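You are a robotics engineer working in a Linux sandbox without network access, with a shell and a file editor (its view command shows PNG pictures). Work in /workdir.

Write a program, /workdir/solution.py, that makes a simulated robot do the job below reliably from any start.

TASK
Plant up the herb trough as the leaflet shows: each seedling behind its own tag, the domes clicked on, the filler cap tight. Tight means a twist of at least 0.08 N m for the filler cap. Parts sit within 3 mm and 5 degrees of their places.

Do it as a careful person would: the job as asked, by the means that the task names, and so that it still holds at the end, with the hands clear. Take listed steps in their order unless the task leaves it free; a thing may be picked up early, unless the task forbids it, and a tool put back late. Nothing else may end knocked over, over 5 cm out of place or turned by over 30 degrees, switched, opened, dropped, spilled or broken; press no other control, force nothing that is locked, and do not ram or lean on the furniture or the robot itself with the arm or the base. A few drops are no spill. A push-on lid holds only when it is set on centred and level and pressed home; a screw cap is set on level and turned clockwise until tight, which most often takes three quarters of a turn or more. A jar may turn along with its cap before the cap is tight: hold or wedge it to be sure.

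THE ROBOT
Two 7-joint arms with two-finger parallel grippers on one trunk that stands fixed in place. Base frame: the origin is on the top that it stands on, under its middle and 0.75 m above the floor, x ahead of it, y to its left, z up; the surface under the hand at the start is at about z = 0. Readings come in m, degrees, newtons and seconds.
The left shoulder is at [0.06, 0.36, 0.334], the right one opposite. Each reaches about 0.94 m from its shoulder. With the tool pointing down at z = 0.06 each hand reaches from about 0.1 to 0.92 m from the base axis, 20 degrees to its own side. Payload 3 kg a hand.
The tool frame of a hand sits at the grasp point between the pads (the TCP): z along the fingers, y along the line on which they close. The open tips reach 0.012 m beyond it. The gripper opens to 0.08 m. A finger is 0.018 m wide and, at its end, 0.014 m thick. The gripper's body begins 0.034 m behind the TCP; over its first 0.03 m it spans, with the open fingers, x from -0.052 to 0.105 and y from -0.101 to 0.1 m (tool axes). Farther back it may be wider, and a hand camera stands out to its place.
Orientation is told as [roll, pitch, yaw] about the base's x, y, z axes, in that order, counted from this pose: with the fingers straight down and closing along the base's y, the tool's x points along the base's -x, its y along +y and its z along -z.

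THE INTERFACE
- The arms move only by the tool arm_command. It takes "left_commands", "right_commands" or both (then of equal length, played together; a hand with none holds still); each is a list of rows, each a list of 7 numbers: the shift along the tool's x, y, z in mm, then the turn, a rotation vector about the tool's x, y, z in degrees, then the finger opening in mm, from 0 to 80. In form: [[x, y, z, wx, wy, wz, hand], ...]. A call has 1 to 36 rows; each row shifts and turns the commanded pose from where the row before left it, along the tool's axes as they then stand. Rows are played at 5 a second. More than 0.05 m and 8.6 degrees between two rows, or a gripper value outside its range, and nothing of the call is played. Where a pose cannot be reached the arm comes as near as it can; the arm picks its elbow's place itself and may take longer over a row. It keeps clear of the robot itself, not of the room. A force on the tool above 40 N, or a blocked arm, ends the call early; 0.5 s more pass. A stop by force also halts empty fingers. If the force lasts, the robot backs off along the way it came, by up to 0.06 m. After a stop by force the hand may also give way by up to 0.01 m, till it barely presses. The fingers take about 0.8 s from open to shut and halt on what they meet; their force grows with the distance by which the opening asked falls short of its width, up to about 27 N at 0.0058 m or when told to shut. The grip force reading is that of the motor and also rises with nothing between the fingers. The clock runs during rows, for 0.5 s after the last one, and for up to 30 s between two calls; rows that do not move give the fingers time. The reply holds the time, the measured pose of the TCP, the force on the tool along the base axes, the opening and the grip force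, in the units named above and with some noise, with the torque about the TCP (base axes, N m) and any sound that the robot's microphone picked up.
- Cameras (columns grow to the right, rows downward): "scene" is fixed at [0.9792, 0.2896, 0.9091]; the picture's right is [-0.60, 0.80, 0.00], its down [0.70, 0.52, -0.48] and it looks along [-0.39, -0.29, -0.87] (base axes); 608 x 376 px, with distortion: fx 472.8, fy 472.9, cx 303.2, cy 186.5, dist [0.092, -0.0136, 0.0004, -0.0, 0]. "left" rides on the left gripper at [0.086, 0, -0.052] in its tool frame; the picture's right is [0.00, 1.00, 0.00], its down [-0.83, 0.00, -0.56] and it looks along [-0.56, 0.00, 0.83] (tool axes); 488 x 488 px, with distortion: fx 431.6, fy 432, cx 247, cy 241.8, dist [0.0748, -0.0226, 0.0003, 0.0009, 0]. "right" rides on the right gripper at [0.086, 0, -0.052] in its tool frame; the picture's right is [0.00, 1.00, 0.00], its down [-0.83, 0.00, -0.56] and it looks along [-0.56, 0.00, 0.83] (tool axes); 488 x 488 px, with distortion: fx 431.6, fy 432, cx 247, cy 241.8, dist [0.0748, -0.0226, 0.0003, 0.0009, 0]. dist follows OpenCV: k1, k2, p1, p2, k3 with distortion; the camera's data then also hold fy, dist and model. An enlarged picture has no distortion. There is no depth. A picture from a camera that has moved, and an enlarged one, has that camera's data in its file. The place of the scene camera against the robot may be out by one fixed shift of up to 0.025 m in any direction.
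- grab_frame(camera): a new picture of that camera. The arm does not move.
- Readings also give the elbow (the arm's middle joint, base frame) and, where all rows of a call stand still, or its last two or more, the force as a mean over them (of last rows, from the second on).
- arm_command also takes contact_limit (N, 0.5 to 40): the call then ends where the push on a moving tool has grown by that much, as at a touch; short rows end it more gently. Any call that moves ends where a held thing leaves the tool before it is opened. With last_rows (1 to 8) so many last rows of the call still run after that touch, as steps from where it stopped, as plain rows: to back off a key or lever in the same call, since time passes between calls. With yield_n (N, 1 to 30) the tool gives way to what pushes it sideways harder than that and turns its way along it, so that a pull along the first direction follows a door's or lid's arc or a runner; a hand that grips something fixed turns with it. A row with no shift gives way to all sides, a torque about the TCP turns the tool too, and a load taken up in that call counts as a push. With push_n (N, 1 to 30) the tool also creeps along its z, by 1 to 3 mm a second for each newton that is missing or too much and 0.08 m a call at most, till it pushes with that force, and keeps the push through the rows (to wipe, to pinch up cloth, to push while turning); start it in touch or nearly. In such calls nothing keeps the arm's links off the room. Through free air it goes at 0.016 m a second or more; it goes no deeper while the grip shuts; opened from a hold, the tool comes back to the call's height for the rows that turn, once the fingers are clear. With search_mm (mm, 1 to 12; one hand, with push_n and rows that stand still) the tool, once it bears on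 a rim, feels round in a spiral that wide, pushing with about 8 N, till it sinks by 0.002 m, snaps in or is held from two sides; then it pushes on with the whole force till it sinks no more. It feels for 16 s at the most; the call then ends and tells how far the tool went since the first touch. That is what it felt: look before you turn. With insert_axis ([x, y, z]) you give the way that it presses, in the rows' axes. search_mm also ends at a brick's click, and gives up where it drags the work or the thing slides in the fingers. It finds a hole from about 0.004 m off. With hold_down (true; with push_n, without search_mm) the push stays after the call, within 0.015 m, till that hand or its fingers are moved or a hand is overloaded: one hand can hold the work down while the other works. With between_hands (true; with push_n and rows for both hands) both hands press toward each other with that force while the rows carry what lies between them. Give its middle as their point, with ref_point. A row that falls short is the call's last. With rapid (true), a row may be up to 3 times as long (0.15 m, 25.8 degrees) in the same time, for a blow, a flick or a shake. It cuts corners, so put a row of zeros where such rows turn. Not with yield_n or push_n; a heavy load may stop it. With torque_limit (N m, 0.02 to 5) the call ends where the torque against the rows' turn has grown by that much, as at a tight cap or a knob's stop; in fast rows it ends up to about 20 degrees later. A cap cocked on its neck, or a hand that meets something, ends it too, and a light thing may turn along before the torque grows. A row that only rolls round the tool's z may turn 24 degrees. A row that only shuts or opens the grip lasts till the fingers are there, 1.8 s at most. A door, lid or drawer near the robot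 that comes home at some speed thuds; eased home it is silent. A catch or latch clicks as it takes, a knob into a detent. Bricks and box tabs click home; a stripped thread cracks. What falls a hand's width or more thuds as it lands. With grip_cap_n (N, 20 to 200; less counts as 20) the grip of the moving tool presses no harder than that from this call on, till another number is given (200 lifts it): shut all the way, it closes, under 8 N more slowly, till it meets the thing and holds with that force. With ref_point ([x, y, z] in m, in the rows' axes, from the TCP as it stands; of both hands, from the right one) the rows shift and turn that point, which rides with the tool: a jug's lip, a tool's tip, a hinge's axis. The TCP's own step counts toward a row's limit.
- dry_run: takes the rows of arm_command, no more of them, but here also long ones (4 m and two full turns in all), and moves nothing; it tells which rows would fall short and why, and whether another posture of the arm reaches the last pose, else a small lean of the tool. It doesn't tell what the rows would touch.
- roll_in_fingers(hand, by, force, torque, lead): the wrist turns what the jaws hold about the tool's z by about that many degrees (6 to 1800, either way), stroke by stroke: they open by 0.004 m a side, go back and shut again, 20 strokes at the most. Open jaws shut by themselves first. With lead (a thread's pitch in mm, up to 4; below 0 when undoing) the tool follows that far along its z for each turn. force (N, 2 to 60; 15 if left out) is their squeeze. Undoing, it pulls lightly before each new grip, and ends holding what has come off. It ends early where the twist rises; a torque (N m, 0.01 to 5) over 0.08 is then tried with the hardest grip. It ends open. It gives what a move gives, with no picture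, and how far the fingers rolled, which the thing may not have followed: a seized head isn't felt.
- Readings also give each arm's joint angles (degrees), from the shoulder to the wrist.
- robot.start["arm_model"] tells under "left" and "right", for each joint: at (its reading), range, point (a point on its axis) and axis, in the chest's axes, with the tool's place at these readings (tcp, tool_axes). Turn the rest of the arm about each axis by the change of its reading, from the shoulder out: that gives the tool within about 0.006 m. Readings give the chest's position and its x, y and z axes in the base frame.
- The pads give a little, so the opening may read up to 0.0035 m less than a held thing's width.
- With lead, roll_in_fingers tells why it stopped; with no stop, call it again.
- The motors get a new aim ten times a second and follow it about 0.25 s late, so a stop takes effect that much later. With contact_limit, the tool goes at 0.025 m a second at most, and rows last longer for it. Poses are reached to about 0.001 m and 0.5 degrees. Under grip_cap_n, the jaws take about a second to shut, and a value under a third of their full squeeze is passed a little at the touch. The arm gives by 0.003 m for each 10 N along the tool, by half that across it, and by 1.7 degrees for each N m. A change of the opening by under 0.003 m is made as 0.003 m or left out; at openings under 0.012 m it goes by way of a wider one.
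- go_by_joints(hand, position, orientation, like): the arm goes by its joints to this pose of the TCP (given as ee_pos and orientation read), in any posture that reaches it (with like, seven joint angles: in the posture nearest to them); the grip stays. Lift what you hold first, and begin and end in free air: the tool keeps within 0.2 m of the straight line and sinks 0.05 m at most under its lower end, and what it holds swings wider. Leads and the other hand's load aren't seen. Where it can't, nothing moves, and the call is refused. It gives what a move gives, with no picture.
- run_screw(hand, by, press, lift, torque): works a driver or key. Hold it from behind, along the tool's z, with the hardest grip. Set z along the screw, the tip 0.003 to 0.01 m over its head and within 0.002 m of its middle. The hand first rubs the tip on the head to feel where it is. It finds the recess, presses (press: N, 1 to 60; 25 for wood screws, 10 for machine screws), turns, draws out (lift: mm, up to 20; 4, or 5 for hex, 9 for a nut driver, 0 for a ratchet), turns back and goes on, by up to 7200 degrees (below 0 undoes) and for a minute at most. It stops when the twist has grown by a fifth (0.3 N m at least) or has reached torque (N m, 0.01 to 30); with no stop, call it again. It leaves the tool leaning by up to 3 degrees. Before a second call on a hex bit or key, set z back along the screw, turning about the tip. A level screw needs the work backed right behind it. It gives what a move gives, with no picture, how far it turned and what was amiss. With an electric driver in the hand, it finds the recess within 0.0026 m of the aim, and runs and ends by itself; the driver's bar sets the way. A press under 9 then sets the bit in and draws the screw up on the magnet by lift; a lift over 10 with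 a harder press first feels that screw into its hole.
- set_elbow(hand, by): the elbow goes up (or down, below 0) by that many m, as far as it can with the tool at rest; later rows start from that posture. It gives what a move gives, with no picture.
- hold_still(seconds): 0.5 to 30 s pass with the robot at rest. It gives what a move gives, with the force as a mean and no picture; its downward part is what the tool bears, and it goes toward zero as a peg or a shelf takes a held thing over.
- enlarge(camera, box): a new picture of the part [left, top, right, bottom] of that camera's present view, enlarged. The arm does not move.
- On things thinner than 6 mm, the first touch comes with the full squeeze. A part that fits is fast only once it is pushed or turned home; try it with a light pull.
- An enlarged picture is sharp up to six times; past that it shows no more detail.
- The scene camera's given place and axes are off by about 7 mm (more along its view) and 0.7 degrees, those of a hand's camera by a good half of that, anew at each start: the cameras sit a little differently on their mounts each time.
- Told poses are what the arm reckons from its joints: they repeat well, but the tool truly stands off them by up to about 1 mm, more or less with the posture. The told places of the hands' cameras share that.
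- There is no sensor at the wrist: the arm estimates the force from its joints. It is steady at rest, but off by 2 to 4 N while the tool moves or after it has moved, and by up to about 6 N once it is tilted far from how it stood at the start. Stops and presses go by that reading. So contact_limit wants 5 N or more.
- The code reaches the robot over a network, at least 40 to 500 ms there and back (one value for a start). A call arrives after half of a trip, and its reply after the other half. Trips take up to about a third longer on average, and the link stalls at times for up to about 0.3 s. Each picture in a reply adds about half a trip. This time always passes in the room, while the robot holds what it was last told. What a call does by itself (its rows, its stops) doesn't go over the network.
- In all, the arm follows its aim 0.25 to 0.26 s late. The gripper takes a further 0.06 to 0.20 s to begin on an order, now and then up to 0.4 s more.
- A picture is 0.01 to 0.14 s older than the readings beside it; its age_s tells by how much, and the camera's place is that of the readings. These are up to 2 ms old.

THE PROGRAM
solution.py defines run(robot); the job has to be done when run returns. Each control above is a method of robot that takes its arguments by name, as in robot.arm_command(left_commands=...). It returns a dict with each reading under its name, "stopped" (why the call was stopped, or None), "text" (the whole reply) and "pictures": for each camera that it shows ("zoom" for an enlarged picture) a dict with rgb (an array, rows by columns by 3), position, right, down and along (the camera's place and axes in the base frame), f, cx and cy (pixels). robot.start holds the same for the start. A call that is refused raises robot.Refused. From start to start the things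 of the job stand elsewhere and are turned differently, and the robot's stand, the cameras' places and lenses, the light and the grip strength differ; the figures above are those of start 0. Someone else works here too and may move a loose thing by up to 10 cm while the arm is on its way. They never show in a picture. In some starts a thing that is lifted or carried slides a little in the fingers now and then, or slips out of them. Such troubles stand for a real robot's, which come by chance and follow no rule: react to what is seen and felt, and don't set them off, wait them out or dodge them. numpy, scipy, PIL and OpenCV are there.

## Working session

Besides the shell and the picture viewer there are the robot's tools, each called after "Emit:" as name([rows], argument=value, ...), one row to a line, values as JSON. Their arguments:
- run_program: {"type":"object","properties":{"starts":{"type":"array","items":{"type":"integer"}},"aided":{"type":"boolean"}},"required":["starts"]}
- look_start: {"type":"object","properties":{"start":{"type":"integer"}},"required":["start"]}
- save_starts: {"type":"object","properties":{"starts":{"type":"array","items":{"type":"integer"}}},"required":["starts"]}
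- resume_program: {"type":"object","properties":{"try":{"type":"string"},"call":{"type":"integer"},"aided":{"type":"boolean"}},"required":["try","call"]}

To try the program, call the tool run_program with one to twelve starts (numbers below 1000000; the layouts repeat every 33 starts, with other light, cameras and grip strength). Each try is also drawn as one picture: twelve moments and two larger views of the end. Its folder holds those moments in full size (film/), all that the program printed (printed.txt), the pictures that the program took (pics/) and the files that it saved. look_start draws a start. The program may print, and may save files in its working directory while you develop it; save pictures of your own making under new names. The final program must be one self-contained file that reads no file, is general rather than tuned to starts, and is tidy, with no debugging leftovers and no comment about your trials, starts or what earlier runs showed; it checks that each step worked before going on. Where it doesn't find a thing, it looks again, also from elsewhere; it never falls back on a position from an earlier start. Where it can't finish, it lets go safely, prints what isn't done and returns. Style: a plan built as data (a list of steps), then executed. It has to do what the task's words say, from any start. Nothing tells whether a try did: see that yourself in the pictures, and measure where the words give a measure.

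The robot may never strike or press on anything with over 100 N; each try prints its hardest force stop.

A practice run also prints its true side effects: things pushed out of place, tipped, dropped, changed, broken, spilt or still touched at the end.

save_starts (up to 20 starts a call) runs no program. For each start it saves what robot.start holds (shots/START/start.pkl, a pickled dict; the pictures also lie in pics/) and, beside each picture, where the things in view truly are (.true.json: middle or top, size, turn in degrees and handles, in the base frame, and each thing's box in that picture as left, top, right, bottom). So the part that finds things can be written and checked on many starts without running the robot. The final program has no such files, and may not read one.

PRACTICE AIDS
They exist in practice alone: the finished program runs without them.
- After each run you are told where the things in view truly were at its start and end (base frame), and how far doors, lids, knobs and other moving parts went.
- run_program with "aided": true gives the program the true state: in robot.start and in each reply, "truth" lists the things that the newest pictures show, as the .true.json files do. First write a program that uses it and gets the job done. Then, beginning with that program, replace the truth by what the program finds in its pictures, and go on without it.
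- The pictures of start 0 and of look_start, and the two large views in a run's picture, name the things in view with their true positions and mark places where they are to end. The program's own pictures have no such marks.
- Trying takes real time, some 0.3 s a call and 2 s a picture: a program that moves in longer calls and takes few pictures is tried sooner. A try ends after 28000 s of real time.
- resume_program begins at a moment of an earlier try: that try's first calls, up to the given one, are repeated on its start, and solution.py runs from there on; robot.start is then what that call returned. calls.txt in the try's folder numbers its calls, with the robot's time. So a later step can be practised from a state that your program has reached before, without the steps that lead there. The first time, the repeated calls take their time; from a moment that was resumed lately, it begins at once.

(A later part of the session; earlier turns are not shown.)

```bash
cd /workdir && cat src/c_vision.py
```

```text
# ---------------------------------------------------------------- pictures

def camera_pose(picture):
    pose = shift(*(1000 * np.asarray(picture["position"])))
    axes = np.column_stack([picture["right"], picture["down"], picture["along"]])
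    pose[:3, :3] = Rotation.from_matrix(axes).as_matrix()
    return pose


def sampled(image, pixels):
    """The image's values at a table of pixel positions."""
    return cv2.remap(image, pixels.astype(np.float32), None, cv2.INTER_LINEAR,
                     borderMode=cv2.BORDER_REPLICATE)


class View:
    """One picture of a hand camera."""

    def __init__(self, picture, trim, fingers):
        self.picture, self.fingers = picture, fingers
        self.rgb = picture["rgb"].astype(np.float32) + 12
        self.log = np.log(self.rgb)
        self.told = camera_pose(picture)
        self.pose = self.told @ trim
        self.eye = self.pose[:3, 3]
        self.slopes = {}

    def project(self, points, camera=None):
        local = carry(inv(self.pose if camera is None else camera), points)
        x, y = np.clip(local[:, :2] / np.maximum(local[:, 2:], 1.0), -9, 9).T
        lens = self.picture
        k1, k2, p1, p2, k3 = lens.get("dist", np.zeros(5))
        r2 = np.minimum(x * x + y * y, 1.0)
        bulge = 1 + r2 * (k1 + r2 * (k2 + r2 * k3)) + 2 * p1 * y + 2 * p2 * x
        return np.c_[lens["cx"] + lens["f"] * (x * bulge + p2 * r2),
                     lens["cy"] + lens.get("fy", lens["f"]) * (y * bulge + p1 * r2)]

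    def onto(self, pixels, height):
        """The points at that height which show at these pixels."""
        lens = self.picture
        flat = (np.reshape(pixels, (-1, 1, 2)) - (lens["cx"], lens["cy"])) / lens["f"]
        flat = cv2.undistortPoints(flat, np.eye(3), lens.get("dist"))[:, 0]
        lines = np.c_[flat, np.ones(len(flat))] @ self.pose[:3, :3].T
        return self.eye + lines * (height - self.eye[2]) / np.minimum(lines[:, 2:], -0.05)

    @cached_property
    def colours(self):
        """Each pixel's paint values; the wood's yellow tells how washed out the picture is."""
        soft = cv2.GaussianBlur(self.log, (0, 0), 0.8)
        hues, light = soft[..., ::2] - soft[..., 1:2], soft.mean(axis=2)
        vividness = np.clip(np.percentile(hues[..., 1], 15) / -0.4, 0.7, 1.1)
        return np.dstack([hues / vividness, light - np.median(light)])

    def painted(self, paint):
        """1 where the picture has that paint, else 0."""
        return cv2.inRange(self.colours, *np.array(PAINTS[paint], float)) & 1

    def scale(self, point):
        """Pixels for each mm at that point."""
        return self.picture["f"] / max(carry(inv(self.pose), point)[2], 60.0)

    def off_axis(self, point):
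        x, y, z = carry(inv(self.pose), point)
        return heading((z, np.hypot(x, y)))

    def shows(self, points, others=()):
        """Which points lie in the picture, hidden neither by the fingers nor by other things."""
        pixels = self.project(points)
        free = ((pixels > 4) & (pixels < np.array(self.rgb.shape[1::-1]) - 5)).all(axis=1)
        for finger in self.fingers:
            free &= finger.entry(self.eye, points, 0.0) > 0
        for other in others:
            back = inv(other.pose)
            eye, local = carry(back, self.eye), carry(back, points)
            lines = (local - eye) / norm(local - eye, axis=1, keepdims=True)
            near = norm(np.cross(lines, other.shape.middle - eye), axis=1) < other.shape.radius
            for solid in other.shape.solids if near.any() else ():
                free[near] &= solid.entry(eye, local[near], 1.5) > -5
        return free

    def bareness(self, points):
        """How far round each of these points on the ground there is nothing but plain wood."""
        plain = self.painted("wood") & (np.hypot(*self.slope(2)).max(axis=2) < 0.16)
        plain[[0, -1]] = plain[:, [0, -1]] = 0
        rooms = sampled(cv2.distanceTransform(plain, cv2.DIST_L2, 3), self.project(points)[None])[0]
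        return rooms * self.eye[2] / self.picture["f"]

    def slope(self, blur):
        """Steps of the log colours across columns and rows, at that blur."""
        if blur not in self.slopes:
            soft = cv2.GaussianBlur(self.log, (0, 0), blur) * 2.5 * np.hypot(blur, 1)
            self.slopes[blur] = [np.gradient(soft, axis=a).astype(np.float32) for a in (1, 0)]
        return self.slopes[blur]


class Outline:
    """Points along the edges that a shape at some pose should show in a view."""

    def __init__(self, view, shape, pose, others):
        self.view, self.scale = view, view.scale(carry(pose, shape.middle))
        loops = list(shape.marks)
        for solid in shape.solids:
            if solid.tint is not None:
                pixels = view.project(carry(pose, solid.points)).astype(np.float32)
                rim = cv2.convexHull(pixels, returnPoints=False).ravel()
                loops.append(Loop(solid.points[rim], solid.tint, owner=solid))
        spacing = np.clip(shape.radius * self.scale / 22, 2.0, 7.0)
        parts = [self.along(shape, pose, spacing / (3 if loop.tint is MINT else 1), loop)
                 for loop in loops]
        points, normals, tints, doubts = (np.concatenate(column) for column in zip(*parts))
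        shown = view.shows(carry(pose, points), others)
        self.seen = float(shown.sum() / max(len(shown), 1))
        self.points, self.normals, self.tints = points[shown], normals[shown], tints[shown]
        self.doubts = doubts[shown]
        self.pixels = view.project(carry(pose, self.points))
        self.found, self.contrast = self.pixels, np.zeros(len(self.points))

    def along(self, shape, pose, spacing, loop):
        """Points on a loop, with outward normals, tints and the width of wall seen beside them."""
        def project(points):
            return self.view.project(carry(pose, points))

        pixels = project(loop.points)
        sides = np.roll(pixels, -1, axis=0) - pixels
        edges = np.roll(loop.points, -1, axis=0) - loop.points
        lengths = np.minimum(norm(sides, axis=1), 2 * self.scale * norm(edges, axis=1)) + 1e-6
        stations = np.interp(np.arange(spacing / 2, lengths.sum(), spacing),
                             np.r_[0, lengths.cumsum()], np.arange(len(pixels) + 1))
        index = stations.astype(int)
        points = loop.points[index] + (stations - index)[:, None] * edges[index]
        ahead = project(points + 1e-3 * edges[index]) - project(points)
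        sense = np.sign(np.sum(pixels[:, 0] * sides[:, 1] - pixels[:, 1] * sides[:, 0]))
        normals = sense * ahead[:, ::-1] * (1, -1) / (norm(ahead, axis=1, keepdims=True) + 1e-12)
        wall = project(points - (0, 0, loop.wall)) - project(points)
        doubts = np.sum(wall * normals, axis=1).clip(0, None) / self.scale
        if loop.tint is GLASS:
            doubts += 0.4
        eye, free = carry(inv(pose), self.view.eye), np.ones(len(points), bool)
        for solid in shape.solids:
            if solid is not loop.owner:
                entry = solid.entry(eye, points, -0.2)
                free &= np.isinf(entry) if solid.tint is loop.tint else entry > 0
        return points[free], normals[free], np.tile(loop.tint, (free.sum(), 1, 1)), doubts[free]

    def slide(self, reach):
        """Matches the outline as a whole, at its best shift within that many mm."""
        if len(self.points) < 8:
            return 0.0
        blur = int(np.ceil(reach * self.scale / 9))
        steps = np.arange(-9, 10) * reach * self.scale / 9
        shifts = np.array([s for s in itertools.product(steps, steps) if norm(s) <= steps[-1]])
        drops = 0
        for slope, normal in zip(self.view.slope(blur), self.normals.T):
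            values = sampled(slope, self.pixels[:, None] + shifts)
            drops = drops - values @ (self.tints * normal[:, None, None]).swapaxes(1, 2)
        merits = np.tanh(2 * np.maximum(drops[..., 0], drops[..., 1])).clip(-0.3, None).mean(axis=0)
        self.found = self.pixels + shifts[merits.argmax()]
        self.contrast = np.ones(len(self.points))
        return float(merits.max())

    def snap(self, reach):
        """Matches each point to the best edge within that many mm across the outline."""
        reach = max(2.0, reach * self.scale)
        across = np.arange(-2 * int(reach + 4), 2 * int(reach + 4) + 1) / 2
        grid = self.pixels[:, None] + across[:, None] * self.normals[:, None]
        sideways = (self.normals[:, ::-1] * (1, -1))[:, None]
        colours = sum(sampled(self.view.rgb, grid + k * sideways) for k in (-1, 0, 1))
        slopes = gaussian_filter1d(colours, 2, axis=1, order=1) / colours.mean(1, keepdims=True)
        drops = (-7 * slopes @ self.tints.swapaxes(1, 2)).max(axis=2)
        before, here, after = drops[:, :-2], drops[:, 1:-1], drops[:, 2:]
        across = across[1:-1]
        peaks = (here > before) & (here >= after) & (here > 0) & (abs(across) <= reach)
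        merits = peaks * np.tanh(2 * here) * np.exp(-(across / reach) ** 2)
        best = np.arange(len(here)), merits.argmax(axis=1)
        bend = np.minimum(before - 2 * here + after, -1e-6)
        offsets = np.where(peaks, across + (before - after) / bend / 4, 0)[best]
        self.found = self.pixels + offsets[:, None] * self.normals
        self.contrast = (peaks * here)[best]

    def misses(self, pose, camera=None):
        """How far each point lies from its match, in mm."""
        pixels = self.view.project(carry(pose, self.points), camera)
        return np.sum((pixels - self.found) * self.normals, axis=1) / self.scale

    def weights(self, misses, reach):
        """Weak and stray matches count less, and one outline counts like a dozen measurements."""
        trust = np.clip(self.contrast / 0.4, 0, 1) ** 2
        trust = trust / (1 + (misses / max(reach / 3, 0.6 / self.scale)) ** 2)
        noise = 0.1 + 0.15 / self.scale + self.doubts / 2
        return np.sqrt(trust * 12 / max(len(trust), 60)) / noise

    def agreement(self, pose, camera=None):
        """The share of the outline that lies on a clear edge, with all its sides counted alike."""
        close = abs(self.misses(pose, camera)) < 0.4 + 0.7 / self.scale + self.doubts
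        sides = np.round(np.arctan2(*self.normals.T) * 4 / np.pi).astype(int) % 8
        shares = 1 / (np.bincount(sides)[sides] + len(sides) / 10)
        return float(np.average(close * np.clip(self.contrast / 0.2 - 0.6, 0, 1), weights=shares))


def leeway(position, angle, axes=np.eye(4), pivot=(0, 0, 0)):
    """Weighs a pose's change: how far its pivot may be off along and about each of the axes."""
    sigmas = np.r_[np.broadcast_to(position, 3), np.broadcast_to(angle, 3)]
    lever = np.eye(6)
    lever[:3, 3:] = np.radians(np.cross(np.eye(3), pivot)).T
    return np.kron(np.eye(2), axes[:3, :3].T) @ lever / sigmas[:, None]


def descend(outlines, misses, reach, prior, start, rounds):
    """Robust Gauss-Newton steps on misses(outline, x), with x drawn toward zero by the prior."""
    x = np.array(start, float)
    for _ in range(rounds):
        rows, values = [prior], [prior @ x]
        for outline in outlines:
            now = misses(outline, x)
            rates = [(misses(outline, x + 0.01 * axis) - now) / 0.01 for axis in np.eye(len(x))]
            weights = outline.weights(now, reach)
            rows.append((rates * weights).T)
            values.append(now * weights)
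        x -= np.linalg.lstsq(np.vstack(rows), np.concatenate(values), rcond=None)[0]
    return x


@dataclass
class Sighting:
    shape: Shape
    pose: np.ndarray
    outline: Outline
    score: float = 0.0


def score_of(sighting):
    return sighting.score


def fit(view, shape, guess, prior, others=(), reach=0.0, more_views=()):
    """The pose near the guess at which the shape's edges lie best on those in the pictures."""
    def misses(outline, step):
        return outline.misses(nudged(guess, step))

    x, pose = np.zeros(6), guess
    stages = [(Outline.slide, reach, 9 * reach)] if reach else []
    stages += [(Outline.snap, mm, mm) for mm in (3.0, 2.0, 1.2, 0.8)]
    for match, within, tolerance in stages:
        outlines = [Outline(each, shape, pose, others) for each in (view, *more_views)]
        shown = [outline for outline in outlines if len(outline.points) >= 8]
        if not shown:
            return Sighting(shape, guess, outlines[0])
        for outline in shown:
            match(outline, within)
        x = descend(shown, misses, tolerance, prior, x, 3)
        pose = nudged(guess, x)
    score = np.average([outline.agreement(pose) for outline in shown],
                       weights=[outline.seen for outline in shown])
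    return Sighting(shape, pose, shown[0], float(score))


def fit_afresh(view, shape, guess, prior, others, reach):
    """The best fit from several depths, for a guess that may be well off."""
    ray = (guess[:3, 3] - view.eye) / norm(guess[:3, 3] - view.eye)
    roughs = [fit(view, shape, shift(*depth * ray) @ guess, prior, others, reach)
              for depth in ((0, -9, 9) if shape.radius > 100 else (0,))]
    return max((fit(view, shape, rough.pose, prior, others) for rough in roughs), key=score_of)


def fit_from_all_sides(views, shape, guess, others):
    """The best fit to several pictures, for a guess whose height and turn may be well off."""
    def promise(pose):
        return sum(Outline(view, shape, pose, others).slide(reach) for view in views)

    def refined(pose, within):
        sighting = fit(views[0], shape, pose, leeway(20, 20), others, within, views[1:])
        seen = max(Outline(view, shape, sighting.pose, others).seen for view in views)
        sighting.score *= min(seen / 0.8, 1.0)
        return sighting

    centred, sightings = guess @ shift(*shape.middle), []
    slight_turns = box(both_ways(0, 22), both_ways(0, 22), (0,))
    any_turns = Rotation.random(300, 0).as_rotvec(degrees=True)
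    any_heights = np.arange(14, -10 - shape.lowest(guess).clip(5, None), -14)
    for reach, ups, turns in ((4, both_ways(0, 9, 18), slight_turns), (7, any_heights, any_turns)):
        starts = [nudged(centred, (0, 0, up, *angles)) @ shift(*-shape.middle)
                  for up in ups for angles in turns]
        sightings += [refined(refined(pose, reach).pose, 0.0)
                      for pose in sorted(starts, key=promise)[-5:]]
        if max(map(score_of, sightings)) > 0.7:
            break
    return max(sightings, key=score_of)


def ends_told_apart(views, pose):
    """A cap's pose the right way round: its open end shows a rim round a darker hollow."""
    view = max(views, key=lambda view: abs(view.pose[:, 2] @ pose[:, 2]))
    height, top_is_near = 2 * CAP.middle[2], carry(inv(pose), view.eye)[2] > 0
    rings = [carry(pose, ring(radius, height * top_is_near)) for radius in (12.8, 8)]
    rim, middle = sampled(view.log, np.array([view.project(points) for points in rings]))
    hollow = np.median(abs(rim - middle)) > 0.3
    return pose @ shift(z=height) @ turn(x=180) if hollow == top_is_near else pose
< truncated lines 300-353 >
..., (0.1, 0.1, 10))
    if aloft(shape, pose):
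        return leeway(20, 8)
    if tilt_of(pose) > PLUMB:
        return leeway((15, 15, 4), (7, 7, 15))
    return leeway((15, 15, 0.15 if RACK.solids[0] in shape.solids else 3), (0.7, 0.7, 10))


def oblong_guesses(view, kind, base):
    """Poses at that height which put a corner of the thing on a corner of an area of its paint."""
    scale = view.picture["f"] / (view.eye[2] - base - kind.level)
    mask = cv2.morphologyEx(view.painted(kind.paint), cv2.MORPH_OPEN, np.ones((3, 3)))
    mask = cv2.morphologyEx(mask, cv2.MORPH_CLOSE, np.ones((5, 5)))
    half = kind.shape.corners.max(axis=0)
    for contour in cv2.findContours(mask, cv2.RETR_EXTERNAL, cv2.CHAIN_APPROX_SIMPLE)[0]:
        if cv2.contourArea(cv2.convexHull(contour)) < 6000 * scale ** 2:
            continue
        corners = view.onto(cv2.approxPolyDP(contour, 3, True), base + kind.level)
        guesses = []
        for a, b in zip(corners, np.roll(corners, -1, axis=0)):
            for quarter in range(4) if norm(b - a) > 60 else ():
                along, across = half[quarter % 2], half[1 - quarter % 2]
                guesses += [(kind.shape, shift(*end[:2], base) @ turn(z=heading(b - a))
                             @ shift(way * along, across) @ turn(z=90 * quarter))
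                            for end, way in ((a, 1), (b, -1))]
        yield guesses


def patches(view, kind):
    """The pixels at the most striking patches of the kind's paint."""
    size = kind.patch * view.picture["f"] / (view.eye[2] - kind.level)
    mask = view.painted(kind.paint).astype(np.float32)
    bumps = cv2.GaussianBlur(mask, (0, 0), 0.7 * size) - cv2.GaussianBlur(mask, (0, 0), 1.6 * size)
    highest = cv2.dilate(bumps, np.ones((int(2 * size),) * 2))
    peaks = np.argwhere((bumps > 0.03) & (bumps == highest))
    edges = cv2.GaussianBlur(np.hypot(*view.slope(2)).max(axis=2), (0, 0), size)
    return [peak[::-1] for peak in sorted(map(tuple, peaks),
                                          key=lambda peak: -bumps[peak] * edges[peak] ** 2)[:10]]


def usual_rests(kind):
    """The shapes and poses in which a small thing may stand or lie on the table."""
    shape = kind.shape
    lying = [(shape, shape.laid(turn(z=yaw) @ shape.fallen, FLOOR)) for yaw in range(0, 360, 20)]
    if kind.standing:
        return [(kind.standing, shift(z=6) @ turn(z=yaw)) for yaw in range(0, 180, 15)] + lying
    return [(shape, shift(z=FLOOR))] + lying


def tumbled_rests(kind, ground):
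    """Likewise for a thing that has fallen to that level, where it may lean or sit in a hole."""
    shape, spins = kind.shape, range(0, 180, 45 if kind.standing else 180)
    turns = [turn(z=yaw) @ turn(x=tilt) @ turn(z=spin)
             for tilt in (12, *range(0, 181, 30)) for spin in spins
             for yaw in span(0, 340, 20 / max(np.sin(np.radians(tilt)), 0.1))]
    return [(shape, shape.laid(pose, ground - sunk)) for pose in turns
            for sunk, steepest in ((0, 181), (12, 31), (38, 1))
            if tilt_of(pose) < steepest and sunk < ground]


def patch_guesses(view, kind, others, trough):
    """For each patch of the thing's paint, the ways in which it could rest there."""
    def possible(shape, pose):
        if aloft(shape, pose):
            return over_trough(kind.mark(pose), trough)
        return shape is not kind.standing or all(apart(pose, rack.pose) < 15 for rack in racks)

    racks = [other for other in others if other.shape is RACK and other.kind is kind]
    grounds = () if trough is None else (FLOOR, DECK_LEVEL + 3)
    ways = [usual_rests(kind), *(tumbled_rests(kind, ground) for ground in grounds)]
    for pixel, rests in itertools.product(patches(view, kind), ways):
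        guesses = []
        for shape, rest in rests:
            mark = view.onto(pixel, kind.mark(rest)[2])
            pose = shift(*(mark[0] - kind.mark(rest))) @ rest
            if possible(shape, pose) and view.shows(mark, others)[0]:
                guesses.append((shape, pose))
        yield guesses


def coincides(sighting, kind, other, by_sight=False):
    """Whether a sighting is where a known small thing is or, by sight, on the line toward it."""
    gaps = np.array([kind.mark(sighting.pose) - other.kind.mark(other.pose),
                     middle_of(sighting) - middle_of(other)])
    line = middle_of(other) - sighting.outline.view.eye
    across = norm(np.cross(gaps, line / norm(line)), axis=1)
    return norm(gaps, axis=1).min() < 21 or (by_sight and across.min() < 12)


def clash(sighting, kind, other):
    """Whether a known thing takes up the place of a new sighting."""
    if other.shape is RACK and other.kind is kind:
        return False
    if aloft(sighting.shape, sighting.pose) and (other.state == "seated" or other.shape is TROUGH):
        return other.kind.small and coincides(sighting, kind, other, by_sight=other.kind is kind)
    for a, b in ((sighting, other), (other, sighting)):
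        middle = carry(inv(b.pose) @ a.pose, a.shape.middle) - b.shape.middle
        if np.all(abs(middle) < b.shape.corners.max(axis=0) - b.shape.middle + 4):
            return sighting.shape is not TROUGH or other.state != "seated"
    return False


def paint_share(view, pose, solid, paint):
    """How much of a solid at that pose shows that paint."""
    pixels = view.project(carry(pose, solid.points))
    area = np.zeros(view.rgb.shape[:2], np.uint8)
    cv2.fillConvexPoly(area, cv2.convexHull(pixels.round().astype(np.int32)), 1)
    return float((area & view.painted(paint)).sum() / max(area.sum(), 1))


def own_paint(view, pose, kind):
    """How much of the part that should bear the kind's paint does so."""
    return paint_share(view, pose, kind.shape.solids[0], kind.paint)


def bears_paint(view, pose, kind):
    """Whether enough of its paint shows for a thing of that kind to be there."""
    least = 0.04 if kind.shape in (TROUGH, DECK) else 0.1
    body = BODIES.get(kind.shape) if tilt_of(pose) > 45 else None
    if body and paint_share(view, pose, body.shape.solids[1], body.paint) > 0.4:
        least = 0.01 if kind.shape is SEEDLING else 0.0
    return own_paint(view, pose, kind) >= least


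def credit(sighting, kind):
    """How much speaks for a new sighting; 0 if it is not to be believed."""
    outline, view = sighting.outline, sighting.outline.view
    clear = outline.normals[outline.contrast > 0.2]
    cornered = np.linalg.eigvalsh(clear.T @ clear)[0] > (1.5 if kind.standing else 4)
    if kind.small:
        seen = 0.55 if sighting.score > 0.9 else 0.75
    else:
        seen = 0.1 if kind.shape is LEAFLET else 0.45
    if sighting.score < 0.62 or outline.seen < seen or not (
            cornered and bears_paint(view, sighting.pose, kind)):
        return 0.0
    return sighting.score + 0.3 * outline.seen + 0.5 * np.sqrt(own_paint(view, sighting.pose, kind))


def search(view, kind, others, trough=None):
    """Believable sightings of that kind in a picture taken from above, with their credit.

    Given the trough's pose, the thing may have tumbled, also onto the trough.
    """
    def promise(guess):
        outline = Outline(view, *guess, ())
        return outline.slide(reach) * min(1.0, 0.5 + outline.seen)

    if kind.small:
        reach, groups = 9.0, list(patch_guesses(view, kind, others, trough))
        if kind.shape in BODIES and trough is not None:
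            groups += patch_guesses(view, BODIES[kind.shape], others, trough)
    else:
        reach, bases = 14.0, [20 if kind.shape is DECK else 0]
        if kind.shape is DECK and trough is not None:
            bases.append(DECK_LEVEL + 5)
        groups = [group for base in bases for group in oblong_guesses(view, kind, base)]
    found = []
    for guesses in groups:
        tries = []
        for shape, pose in sorted(guesses, key=promise)[-3:]:
            pose = fit(view, shape, pose, resting_leeway(shape, pose), others, reach).pose
            tries.append(fit(view, shape, pose, resting_leeway(shape, pose), others))
        found += [(credit(sighting, kind), kind, sighting) for sighting in tries]
    return [entry for entry in found if entry[0]]


class Scene:
    """What is known of the things on the table."""

    def __init__(self):
        self.things = [Thing(kind, kind.shape) for kind in KINDS.values()
                       for _ in range(len(HOLES) if kind.name in ("pot", "dome") else 1)]
        self.trough, self.deck, self.leaflet = self.things[:3]
        self.sites = {}  # where each thing was first found; the table reaches at least that far
        self.bareness = np.zeros(len(GRID))  # how far round each point the ground is flat
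        self.phantoms = []  # where the thing in demand only seemed to be

    def known(self, *but):
        return [thing for thing in self.things if thing.pose is not None and thing not in but]

    def missing(self):
        return [thing for thing in self.things if thing.pose is None]

    def obstacles(self, *but):
        return np.vstack([np.empty((0, 3))] + [carry(thing.pose, thing.shape.skin)
                                               for thing in self.known(*but)])

    def move_deck(self, pose):
        """Notes the deck's pose; once seated, it takes along the trough and all that is seated."""
        if self.deck.state == "seated":
            for rider in self.known(self.deck):
                if rider.state == "seated":
                    rider.pose = pose @ inv(self.deck.pose) @ rider.pose
            self.trough.pose, self.trough.state = pose @ shift(z=-DECK_LEVEL), "seated"
        self.deck.pose = pose

    def vacate(self, thing):
        """Notes the rack that a tag leaves behind as it is picked up."""
        if thing.shape is thing.kind.standing:
            self.things.append(Thing(thing.kind, RACK, thing.pose, "fixed"))
            thing.shape = thing.kind.shape

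    def free_spots(self, thing):
        """Places on bare ground, well apart, where the thing could be put; the roomiest first."""
        hull = cv2.convexHull(np.float32(list(self.sites.values())))
        around = self.obstacles(thing)
        rooms = [((norm((around - spot)[:, :2], axis=1) - around[:, 2] / 3).min(), *spot)
                 for spot in GRID[self.bareness > 38]
                 if spot[0] > 330 and cv2.pointPolygonTest(hull, spot[:2], False) > 0]
        spots = []
        for room, *spot in sorted(rooms, reverse=True):
            if room > 30 and all(apart(shift(*spot), other) > 55 for other in [thing.pose, *spots]):
                spots.append(shift(*spot))
        return spots

    def free_ways(self, thing):
        """Shifts that would slide the thing onto bare ground; first the short, roomy ones across
        its axis, last those that brush along a wall or a rim."""
        middle, walls, ways = middle_of(thing), KDTree(self.obstacles(thing)), []
        core = middle + 0.8 * (carry(thing.pose, thing.shape.skin) - middle)
        directions = carry(turn(z=yaw_of(self.trough.pose)), ring(1, 0, count=24))
        for length, direction in itertools.product((25, 50, 90, 140, 200), directions):
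            steps = np.outer(span(15, length, 8), direction)
            ground = self.bareness[cdist(middle + steps, GRID).argmin(axis=1)]
            if ground[-1] >= 28 and walls.query(core + steps[::2, None])[0].min() > 2:
                ways.append((max(9 - ground.min(), 0), length, abs(direction @ thing.pose[:3, 2]),
                             *steps[-1]))
        return [np.array(way[3:]) for way in sorted(ways) if way[0] < 7]

    def follow(self, view, thing):
        """Looks for a thing just where it was last seen, and round that place."""
        others = () if thing.state == "held" else self.known(thing)
        unmoved = fit_afresh(view, thing.shape, thing.pose, leeway(2, 1.5), others, reach=6)
        if thing.state == "held" and unmoved.score > 0.55:
            return unmoved
        guess = rested(thing.shape, thing.pose)
        moved = fit_afresh(view, thing.shape, guess, resting_leeway(thing.shape, guess), others, 14)
        return unmoved if unmoved.score > moved.score + (-0.12 if askew(thing) else 0.05) else moved

    def take_in(self, *views):
        """Checks on the loose things in these pictures, finds missing and moved ones, and gives
        all that it saw."""
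        loose = [thing for thing in self.known(self.leaflet) if thing.state == "loose"]
        seen, gone = set(), set()
        for view in views:
            self.bareness = np.maximum(self.bareness, view.bareness(GRID))
            for thing in loose:
                sighting = self.follow(view, thing)
                in_view = sighting.outline.seen > 0.75
                if (in_view or thing.kind.small) and credit(sighting, thing.kind):
                    thing.pose = sighting.pose
                    seen.add(thing)
                elif in_view:
                    gone.add(thing)
        unsure = [thing for thing in loose if thing not in seen and (
            thing in gone or thing.kind.small and any(apart(thing.pose, view.pose) < 300
                                                      for view in views))]
        for small in (False, True):
            wanted = [thing for thing in self.missing() + unsure if thing.kind.small == small]
            seen |= self.find(views, wanted, gone - seen)
        for thing, view in itertools.product(gone - seen, views):
            if thing.pose is not None and view.off_axis(thing.pose[:3, 3]) < 20:
                thing.pose = None
        return seen

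    def find(self, views, wanted, gone):
        """Gives new sightings to the wanted things, of which some have left their places."""
        def doubt(thing):
            if thing.pose is None:
                return 0
            return 1 if thing in gone else apart(thing.pose, sighting.pose)

        entries, found = [], set()
        lost = {thing.kind for thing in self.sites if thing.pose is None or thing in gone}
        for kind, view in itertools.product(KINDS.values(), views):
            if any(thing.kind is kind for thing in wanted):
                trough = self.trough.pose if kind in lost else None
                entries += search(view, kind, self.known(*gone), trough)
        for _, kind, sighting in sorted(entries, key=lambda entry: -entry[0]):
            thing = min((thing for thing in wanted if thing.kind is kind and thing not in found),
                        key=doubt, default=None)
            disproved = any(norm(middle_of(sighting) - place) < 20 for place in self.phantoms)
            if thing and doubt(thing) < 130 and not disproved and not any(
                    clash(sighting, kind, other) for other in self.known(thing, *(gone - found))):
                thing.shape, thing.pose = sighting.shape, sighting.pose
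                found.add(thing)
                self.sites.setdefault(thing, thing.pose[:2, 3])
        return found
```

```bash
cd /workdir && cat t_lib.py && cat t_sv.py && ls && ls shots | wc -l && python3 -c "
import cv2,numpy as np
d='runs/082_start402300/pics/'
ims=[cv2.imread(d+f) for f in ['000_right.png','004_right.png','006_right.png','009_right.png','013_left.png','016_left.png']]
cv2.imwrite('v/a.png',np.vstack([np.hstack(ims[:3]),np.hstack(ims[3:])]))
"
```

```text
import pickle,time,types
exec(''.join(open('src/'+f).read() for f in ('a_head.py','b_shapes.py','c_vision.py')))
from mont import mont
np.set_printoptions(precision=2,suppress=True,linewidth=170)
def L(s,r='011'): return pickle.load(open(f'runs/{r}_start{s}/log.pkl','rb'))
SS=(0,2,5,9,13,21,22,28)
def fingers(pose,width,m):
    out=[]
    for s in(-1,1):
        y=width/2
        pts=np.vstack([box((-9-m,9+m),(y-m,y+14+m),(12+m,)),box((-12-m,12+m),(y-m,y+25+m),(-22,-34))])*(1,s,1)
        out.append(Solid(carry(pose,pts)))
    return out
def view_of(e,trim=None): return View(e['pic'],np.eye(4) if trim is None else trim,fingers(e['pose'],e['width'],8 if trim is None else 1.5))
def shape_of(n):
    if 'leaflet' in n: return None
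    for k,s in (('trough',TROUGH),('deck',DECK),('cap',CAP),('wick',POT),('seedling',SEEDLING),('dome',DOME)):
        if k in n: return s
    if 'tag' in n: return KINDS[n].standing
def true_pose(t):
    s=shape_of(t['name']);c=np.array(t['centre'])*1000
    return shift(*c)@turn(z=t['yaw'])@shift(*-s.middle)
def draw(im,sg,k=1):
    o=sg.outline
    if not len(o.points): return
    uv=o.view.project(carry(sg.pose,o.points));ok=(abs(o.misses(sg.pose))<.4+.7/o.scale)&(o.contrast>.2)
    for a,g in zip(uv,ok): cv2.circle(im,tuple(int(round(((x+.5)*k-.5)*8)) for x in a),7,(0,255,0) if g else (255,0,0),-1,cv2.LINE_AA,3)
import json
from mont import load
def start_entries(s):
    st=load(s);out=[]
    for side in('left','right'):
        r,p,y=st[side+'_orientation'];pose=shift(*(1000*np.array(st[side+'_ee_pos'])))@turn(z=y)@turn(y=p)@turn(x=r)@DOWN
        out.append(dict(tag='start',side=side,pic=st['pictures'][side],pose=pose,width=80,truth=json.load(open(f'shots/{s}/pics/000_{side}.true.json'))['things']))
    return out

def kind_of(n):
    if 'leaflet' in n: return 'leaflet'
    return {'herb trough':'trough','pot deck':'deck','wick pot':'pot','clear dome':'dome'}.get(n,n)
from tab import T
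def crop(sg,r=None,k=320,label=''):
    v=sg.outline.view;c=carry(sg.pose,sg.shape.middle);u=v.project(c[None])[0];h=(r or sg.shape.radius*1.25)*v.scale(c);z=k/2/h
    M=np.array([[z,0,k/2-u[0]*z],[0,z,k/2-u[1]*z]])
    im=cv2.warpAffine(v.picture['rgb'],M,(k,k),flags=cv2.INTER_CUBIC);o=sg.outline
    if len(o.points):
        uv=v.project(carry(sg.pose,o.points));ok=(abs(o.misses(sg.pose))<.4+.7/o.scale+o.doubts)
        for a,g,c in zip(uv,ok,o.contrast): cv2.circle(im,tuple(int(round(x*8)) for x in M@np.r_[a,1]),8,((0,255,0) if c>.25 else (0,128,255)) if g and c>.1 else (255,0,0),-1,cv2.LINE_AA,3)
    cv2.putText(im,f'{label} {sg.score:.2f} {o.seen:.2f}',(3,14),0,.45,(255,255,0),1);return im
import glob
def R(run,s):
    f=open(glob.glob(f'runs/{int(run):03d}_start{s}/log.pkl')[0],'rb');pics={};fits=[]
    while True:
        try: e=pickle.load(f)
        except Exception: break
        if e['what']=='pic': pics[e['n']]=e
        else: fits.append(e)
    return pics,fits
def SH(n): return KNOB if n=='knob' else PINCHED if n in('?','pinched') else RACK if n=='rack' else KINDS[n[:-1]].standing if n.endswith('+') else KINDS[n].shape
def V(e):
    p=dict(e['pic']);p['rgb']=cv2.imdecode(p['rgb'],1)
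    return View(p,np.eye(4) if e['trim'] is None else e['trim'],fingers(e['pose'],e['width'],7 if e['trim'] is None else .7))
def OT(f): return [Thing(None,SH(n),p) for n,p in f['others']]
def refit(pics,f): return fit(V(pics[f['n']]),SH(f['shape']),f['guess'],f['prior'],OT(f),f['reach'])
def climb(mk,par,cases,steps=(.4,.2,.2,.1)):
    def val(p):
        sh=mk(**p);tot=0
        for v,g,pr,o in cases:
            s=fit(v,sh,g,pr,o);m=s.outline.misses(s.pose)
            tot+=np.mean(np.clip(s.outline.contrast/.3,0,1)*np.exp(-(m/(.3+s.outline.doubts/2))**2))
        return tot/len(cases)
    best=val(par);print(best)
    for st in steps:
        for k in par:
            for d in(st,-st):
                moved=False
                while True:
                    q={**par,k:round(par[k]+d,2)};b=val(q)
                    if b<=best+5e-4: break
                    par,best,moved=q,b,True
                if moved: break
        print(round(best,3),par)
    return mk(**par)
exec(open('src/d_arm.py').read()+open('src/e_job.py').read())
def held_test(run,s,quiet=False):
    pics,fits=R(run,s);seen=set();out=[];arm=None
    for f in fits:
        if f['ctx']=='sight_load' and f['n'] not in seen:
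            seen.add(f['n']);e=pics[f['n']];nm=[t for t in e['things'] if t[3]=='held'][0][0]
            if arm is None or arm.load is None or arm.load.kind.name!=nm or f['n']-last>6 or e['side']!=pics[last]['side']: arm=types.SimpleNamespace(grasp=inv(e['pose'])@f['guess'],load=Thing(KINDS[nm],KINDS[nm].shape))
            arm.pose=e['pose'];arm.width=e['width'];last=f['n'];v=V(e);arm.load.pose=arm.pose@arm.grasp
            try: Job.sight_load(types.SimpleNamespace(scene=Scene()),arm,v)
            except Trouble as t: out.append((f['n'],nm,None,0,None));continue
            c=carry(arm.load.pose,arm.load.shape.middle);q=[t for t in e['truth'] if kind_of(t['name'])==nm]
            err=min([c-np.array(t['centre'])*1000 for t in q],key=norm) if q else np.zeros(3)
            sg=fit(v,PINCHED if arm.load.shape is SEEDLING else arm.load.shape,arm.load.pose,leeway(.01,.01))
            out.append((f['n'],nm,err,sg.score,sg))
    return out
import io
def _statics():
    d = {'k' + n: k for n, k in KINDS.items()}
    d.update({'s' + n: k.shape for n, k in KINDS.items()}); d.update({'t' + n: k.standing for n, k in KINDS.items() if k.standing}); d['rack'] = RACK
    return d
class _Up(pickle.Unpickler):
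    def persistent_load(s, n): return _statics()[n]
def job_at(run,s,i,n=None):
    st=_Up(open(f'runs/{int(run):03d}_start{s}/state{i}.pkl','rb')).load()
    robot=types.SimpleNamespace(start=st['start'],Refused=KeyboardInterrupt,dry_run=lambda **k:{'text':''})
    job=Job(robot);job.call_on=lambda a:a
    while len(job.scene.things)<len(st['things']): job.scene.things.append(Thing(None,None))
    for t,v in zip(job.scene.things,st['things']): vars(t).update(v)
    vars(job.scene).update(st['scene']); job.scene.sites = dict(zip(job.scene.things, job.scene.sites))
    for k,v in st['arms'].items(): vars(job.arms[{'left':0,'right':1}.get(k,k)]).update(v)
    if n:
        e=R(run,s)[0];e=e[min(k for k in e if k>=n)]
        for t,v in zip(job.scene.things,e['things']): t.shape,t.pose,t.state=SH(v[1]),v[2],v[3]
    return job
from t_lib import *
import sys
from multiprocessing import Pool
def one(a):
    run,s=a;pics,_=R(run,s);ns=sorted(pics)[:5];sc=Scene();t0=time.time()
    sc.take_in(*[V(pics[n]) for n in ns]);tr=[t for n in ns for t in pics[n]['truth']];bad=[]
    for t in sc.known():
        if t is sc.leaflet: continue
        c=carry(t.pose,t.kind.shape.middle);q=[norm((c-np.array(x['centre'])*1000)[:2]) for x in tr if kind_of(x['name'])==t.kind.name]
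        if min(q,default=99)>16: bad.append((t.kind.name,round(min(q,default=99))))
    return f'{run}/{s} {time.time()-t0:.0f}s missing {[t.kind.name for t in sc.missing()]} bad {bad}'
cv2.setNumThreads(1)
with Pool(2) as p:
    for r in p.imap(one,[(25,s) for s in (0,2,4,7,10,11,12,13,14,15,18,19)]+[(22,s) for s in (8,9,21,22)]): print(r)
__pycache__
base0.py
build.sh
cfg.py
data
dev_collect.py
dev_wrap.py
e1.py
ed.py
final_071.py
final_082.py
fm.py
insp.pkl
l2.sh
l3.py
l4.py
lg.sh
m1.py
m2.py
m3.py
meas.py
ml.py
mont.py
mv.py
pics
pv.py
res.sh
runs
shots
show.py
solution.py
src
src_022
src_025
src_032
src_033
src_037
src_041pre
src_052
src_056
src_057
src_071
src_082
start0
sv.txt
t1.py
t10.py
t11.py
t12.py
t13.py
t14.py
t15.py
t16.py
t17.py
t18.py
t2.py
t3.py
t4.py
t5.py
t6.py
t7.py
t8.py
t9.py
t_b.py
t_bones.py
t_c.py
t_cap.py
t_cx.py
t_cx2.py
t_e.py
t_e2.py
t_f.py
t_face.py
t_face2.py
t_g.py
t_h.py
t_hid.py
t_i.py
t_in.py
t_insp.py
t_k.py
t_lib.py
t_ls.py
t_m.py
t_mc.py
t_mv.py
t_p.py
t_plan.py
t_si.py
t_sl.py
t_sv.py
t_sw.py
t_t.py
t_uj.py
t_v.py
t_w2.py
t_w3.py
t_w4.py
t_why.py
t_x.py
tab.py
tune.py
v
x_b.py
x_cfg.py
x_drop.py
x_e.py
x_grip.py
x_h.py
x_post.py
x_press.py
x_s1.py
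x_stop.py
33
```

View /workdir/v/a.png

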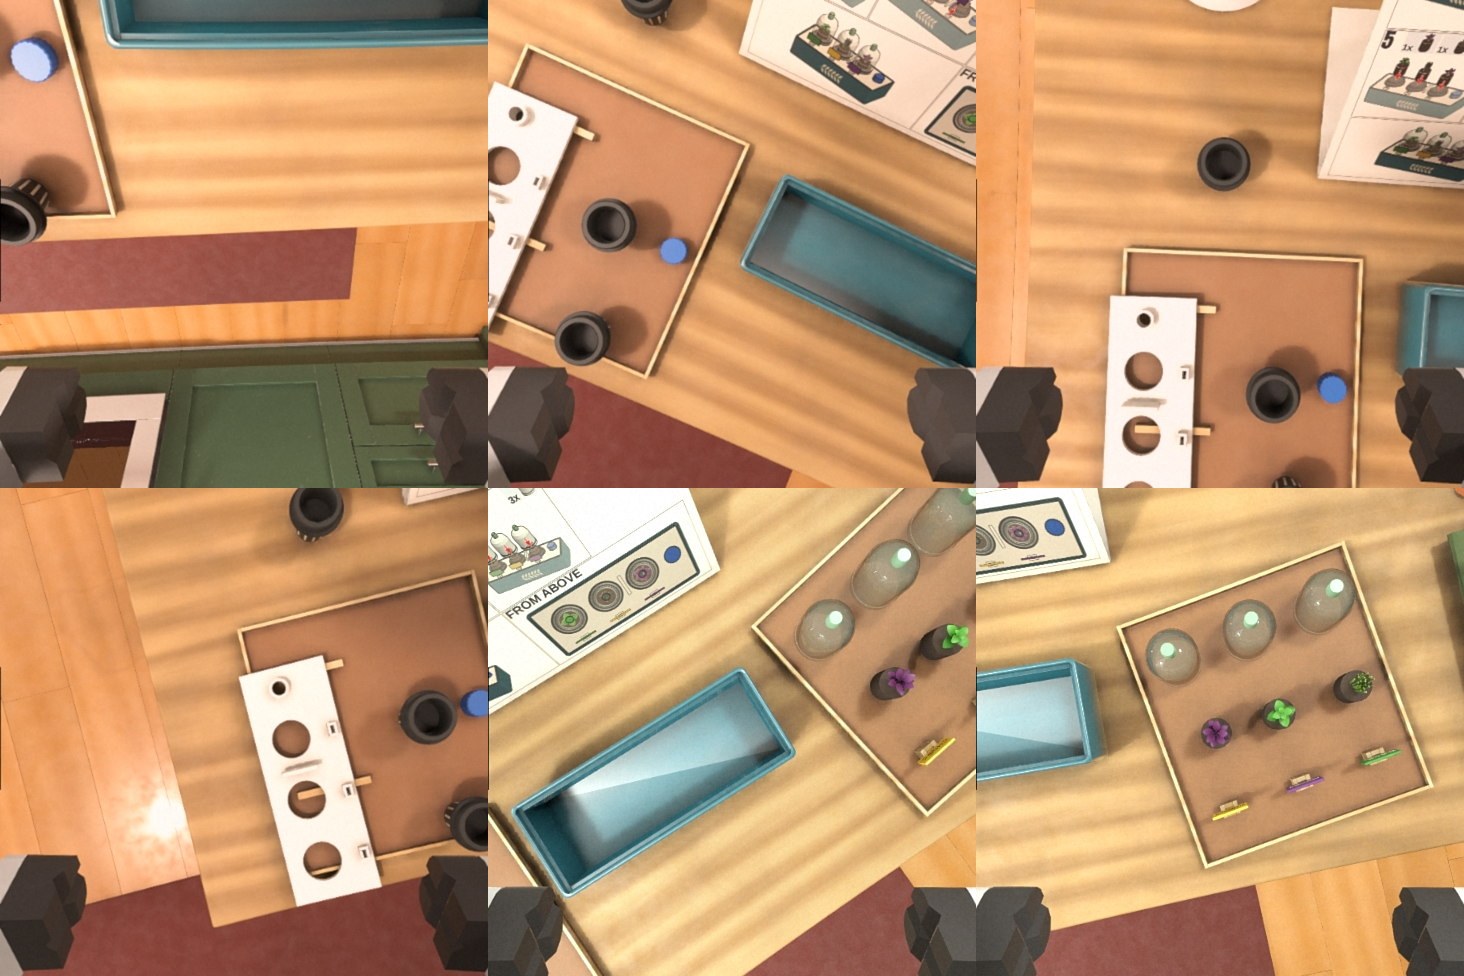

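```bash
cd /workdir && cat src/a_head.py | sed -n 1,140p && grep -n "View(" -r src && grep -n "painted\|\.colours\|\.log\b\|\.rgb" -r src && cat mont.py
```

```text
"""Plants up the herb trough: deck, filler cap, pots, seedlings, tags, domes.

Lengths are in mm, angles in degrees, poses are 4 x 4 matrices in the base frame.
Things are found by colour and located by fitting their edges in the hand cameras' pictures.
"""
import itertools
from contextlib import suppress
from dataclasses import dataclass, field
from functools import cached_property

import cv2
import numpy as np
from scipy.ndimage import gaussian_filter1d
from scipy.spatial import ConvexHull, KDTree
from scipy.spatial.distance import cdist
from scipy.spatial.transform import Rotation


class Trouble(Exception):
    """A step did not go as it should."""


class Stuck(Trouble):
    """A part did not go into its seat, and is still held."""


class Strayed(Stuck):
    """The trough is not where it was."""


class OutOfReach(Trouble):
    """No hand can take a thing in the way that was asked."""


# ---------------------------------------------------------------- geometry

inv = np.linalg.inv
norm = np.linalg.norm
DOWN = np.diag([-1.0, 1.0, -1.0, 1.0])


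def shift(x=0.0, y=0.0, z=0.0):
    pose = np.eye(4)
    pose[:3, 3] = x, y, z
    return pose


def turn(x=0.0, y=0.0, z=0.0):
    pose = np.eye(4)
    pose[:3, :3] = cv2.Rodrigues(np.radians([float(x), float(y), float(z)]))[0]
    return pose


def turn_of(pose):
    return Rotation.from_matrix(pose[:3, :3]).as_rotvec(degrees=True)


def carry(pose, points):
    return np.asarray(points, float) @ pose[:3, :3].T + pose[:3, 3]


def nudged(pose, step):
    """The pose shifted by step[:3] and turned about its own origin by step[3:]."""
    result = turn(*step[3:]) @ pose
    result[:3, 3] = pose[:3, 3] + step[:3]
    return result


def at_height(pose, z):
    return shift(z=z - pose[2, 3]) @ pose


def wrapped(angle):
    return (angle + 180.0) % 360.0 - 180.0


def heading(vector):
    return float(np.degrees(np.arctan2(vector[1], vector[0])))


def tilt_of(pose):
    return float(np.degrees(np.arccos(np.clip(pose[2, 2], -1, 1))))


def swing_between(a, b):
    """The angle between the z axes of two poses."""
    return tilt_of(inv(a) @ b)


def lean_and_yaw(pose):
    """Splits an orientation into a yaw and the lean (a rotation vector) that follows it."""
    axis = np.array([-pose[1, 2], pose[0, 2] + 1e-12, 0.0])
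    lean = axis / norm(axis) * tilt_of(pose)
    return lean, heading((turn(*-lean) @ pose)[:, 0])


def yaw_of(pose):
    return lean_and_yaw(pose)[1]


def upright(pose):
    return shift(*pose[:3, 3]) @ turn(z=yaw_of(pose))


def apart(a, b):
    """Distance between two poses as seen from above."""
    return float(norm(a[:2, 3] - b[:2, 3]))


def ring(radius, z, x=0.0, y=0.0, count=36):
    angles = np.linspace(0, 2 * np.pi, count, endpoint=False)
    return np.c_[x + radius * np.cos(angles), y + radius * np.sin(angles), np.full(count, z)]


def lathe(*profile, x=0.0, y=0.0):
    return np.vstack([ring(radius, z, x, y, 48) for radius, z in profile])


def box(xs, ys, zs):
    return np.array(list(itertools.product(xs, ys, zs)), float)


def frame(x, y, half_x, half_y, z):
    return np.array([[x - half_x, y - half_y, z], [x + half_x, y - half_y, z],
                     [x + half_x, y + half_y, z], [x - half_x, y + half_y, z]], float)


def both_ways(*angles):
    return tuple(sorted({way * angle for angle in angles for way in (1, -1)}))


def span(low, high, step):
    return np.linspace(low, high, int(np.ceil((high - low) / step)) + 1)
src/d_arm.py:80:        return View(picture, trim, [*self.fingers(margin), *other_fingers])
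src/c_vision.py:23:        self.rgb = picture["rgb"].astype(np.float32) + 12
src/c_vision.py:24:        self.log = np.log(self.rgb)
src/c_vision.py:51:        soft = cv2.GaussianBlur(self.log, (0, 0), 0.8)
src/c_vision.py:56:    def painted(self, paint):
src/c_vision.py:58:        return cv2.inRange(self.colours, *np.array(PAINTS[paint], float)) & 1
src/c_vision.py:71:        free = ((pixels > 4) & (pixels < np.array(self.rgb.shape[1::-1]) - 5)).all(axis=1)
src/c_vision.py:85:        plain = self.painted("wood") & (np.hypot(*self.slope(2)).max(axis=2) < 0.16)
src/c_vision.py:93:            soft = cv2.GaussianBlur(self.log, (0, 0), blur) * 2.5 * np.hypot(blur, 1)
src/c_vision.py:169:        colours = sum(sampled(self.view.rgb, grid + k * sideways) for k in (-1, 0, 1))
src/c_vision.py:297:    rim, middle = sampled(view.log, np.array([view.project(points) for points in rings]))
src/c_vision.py:364:    mask = cv2.morphologyEx(view.painted(kind.paint), cv2.MORPH_OPEN, np.ones((3, 3)))
src/c_vision.py:384:    mask = view.painted(kind.paint).astype(np.float32)
src/c_vision.py:458:    area = np.zeros(view.rgb.shape[:2], np.uint8)
src/c_vision.py:460:    return float((area & view.painted(paint)).sum() / max(area.sum(), 1))
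src/e_job.py:177:            painted = sum(bears_paint(each, sighting.pose, thing.kind) for each in views)
src/e_job.py:180:            if sighting.score < (0.65 if thing.shape is DOME else 0.45) or painted < 2 or mistaken:
import sys,pickle,numpy as np,cv2
from PIL import Image
def load(s): return pickle.load(open(f'shots/{s}/start.pkl','rb'))
def mont(ims,cols,path):
    h=max(i.shape[0] for i in ims);w=max(i.shape[1] for i in ims)
    rows=(len(ims)+cols-1)//cols
    M=np.zeros((rows*h,cols*w,3),np.uint8)
    for k,i in enumerate(ims): M[k//cols*h:k//cols*h+i.shape[0],k%cols*w:k%cols*w+i.shape[1]]=i
    Image.fromarray(M).save(path)
if __name__=='__main__':
  for a in range(0,20,9):
    ims=[]
    for s in range(a,min(a+9,20)):
        im=load(s)['pictures']['scene']['rgb'].copy()
        cv2.putText(im,str(s),(5,25),0,0.8,(255,255,0),2); ims.append(im)
    mont(ims,3,f'v/m{a}.png')
```

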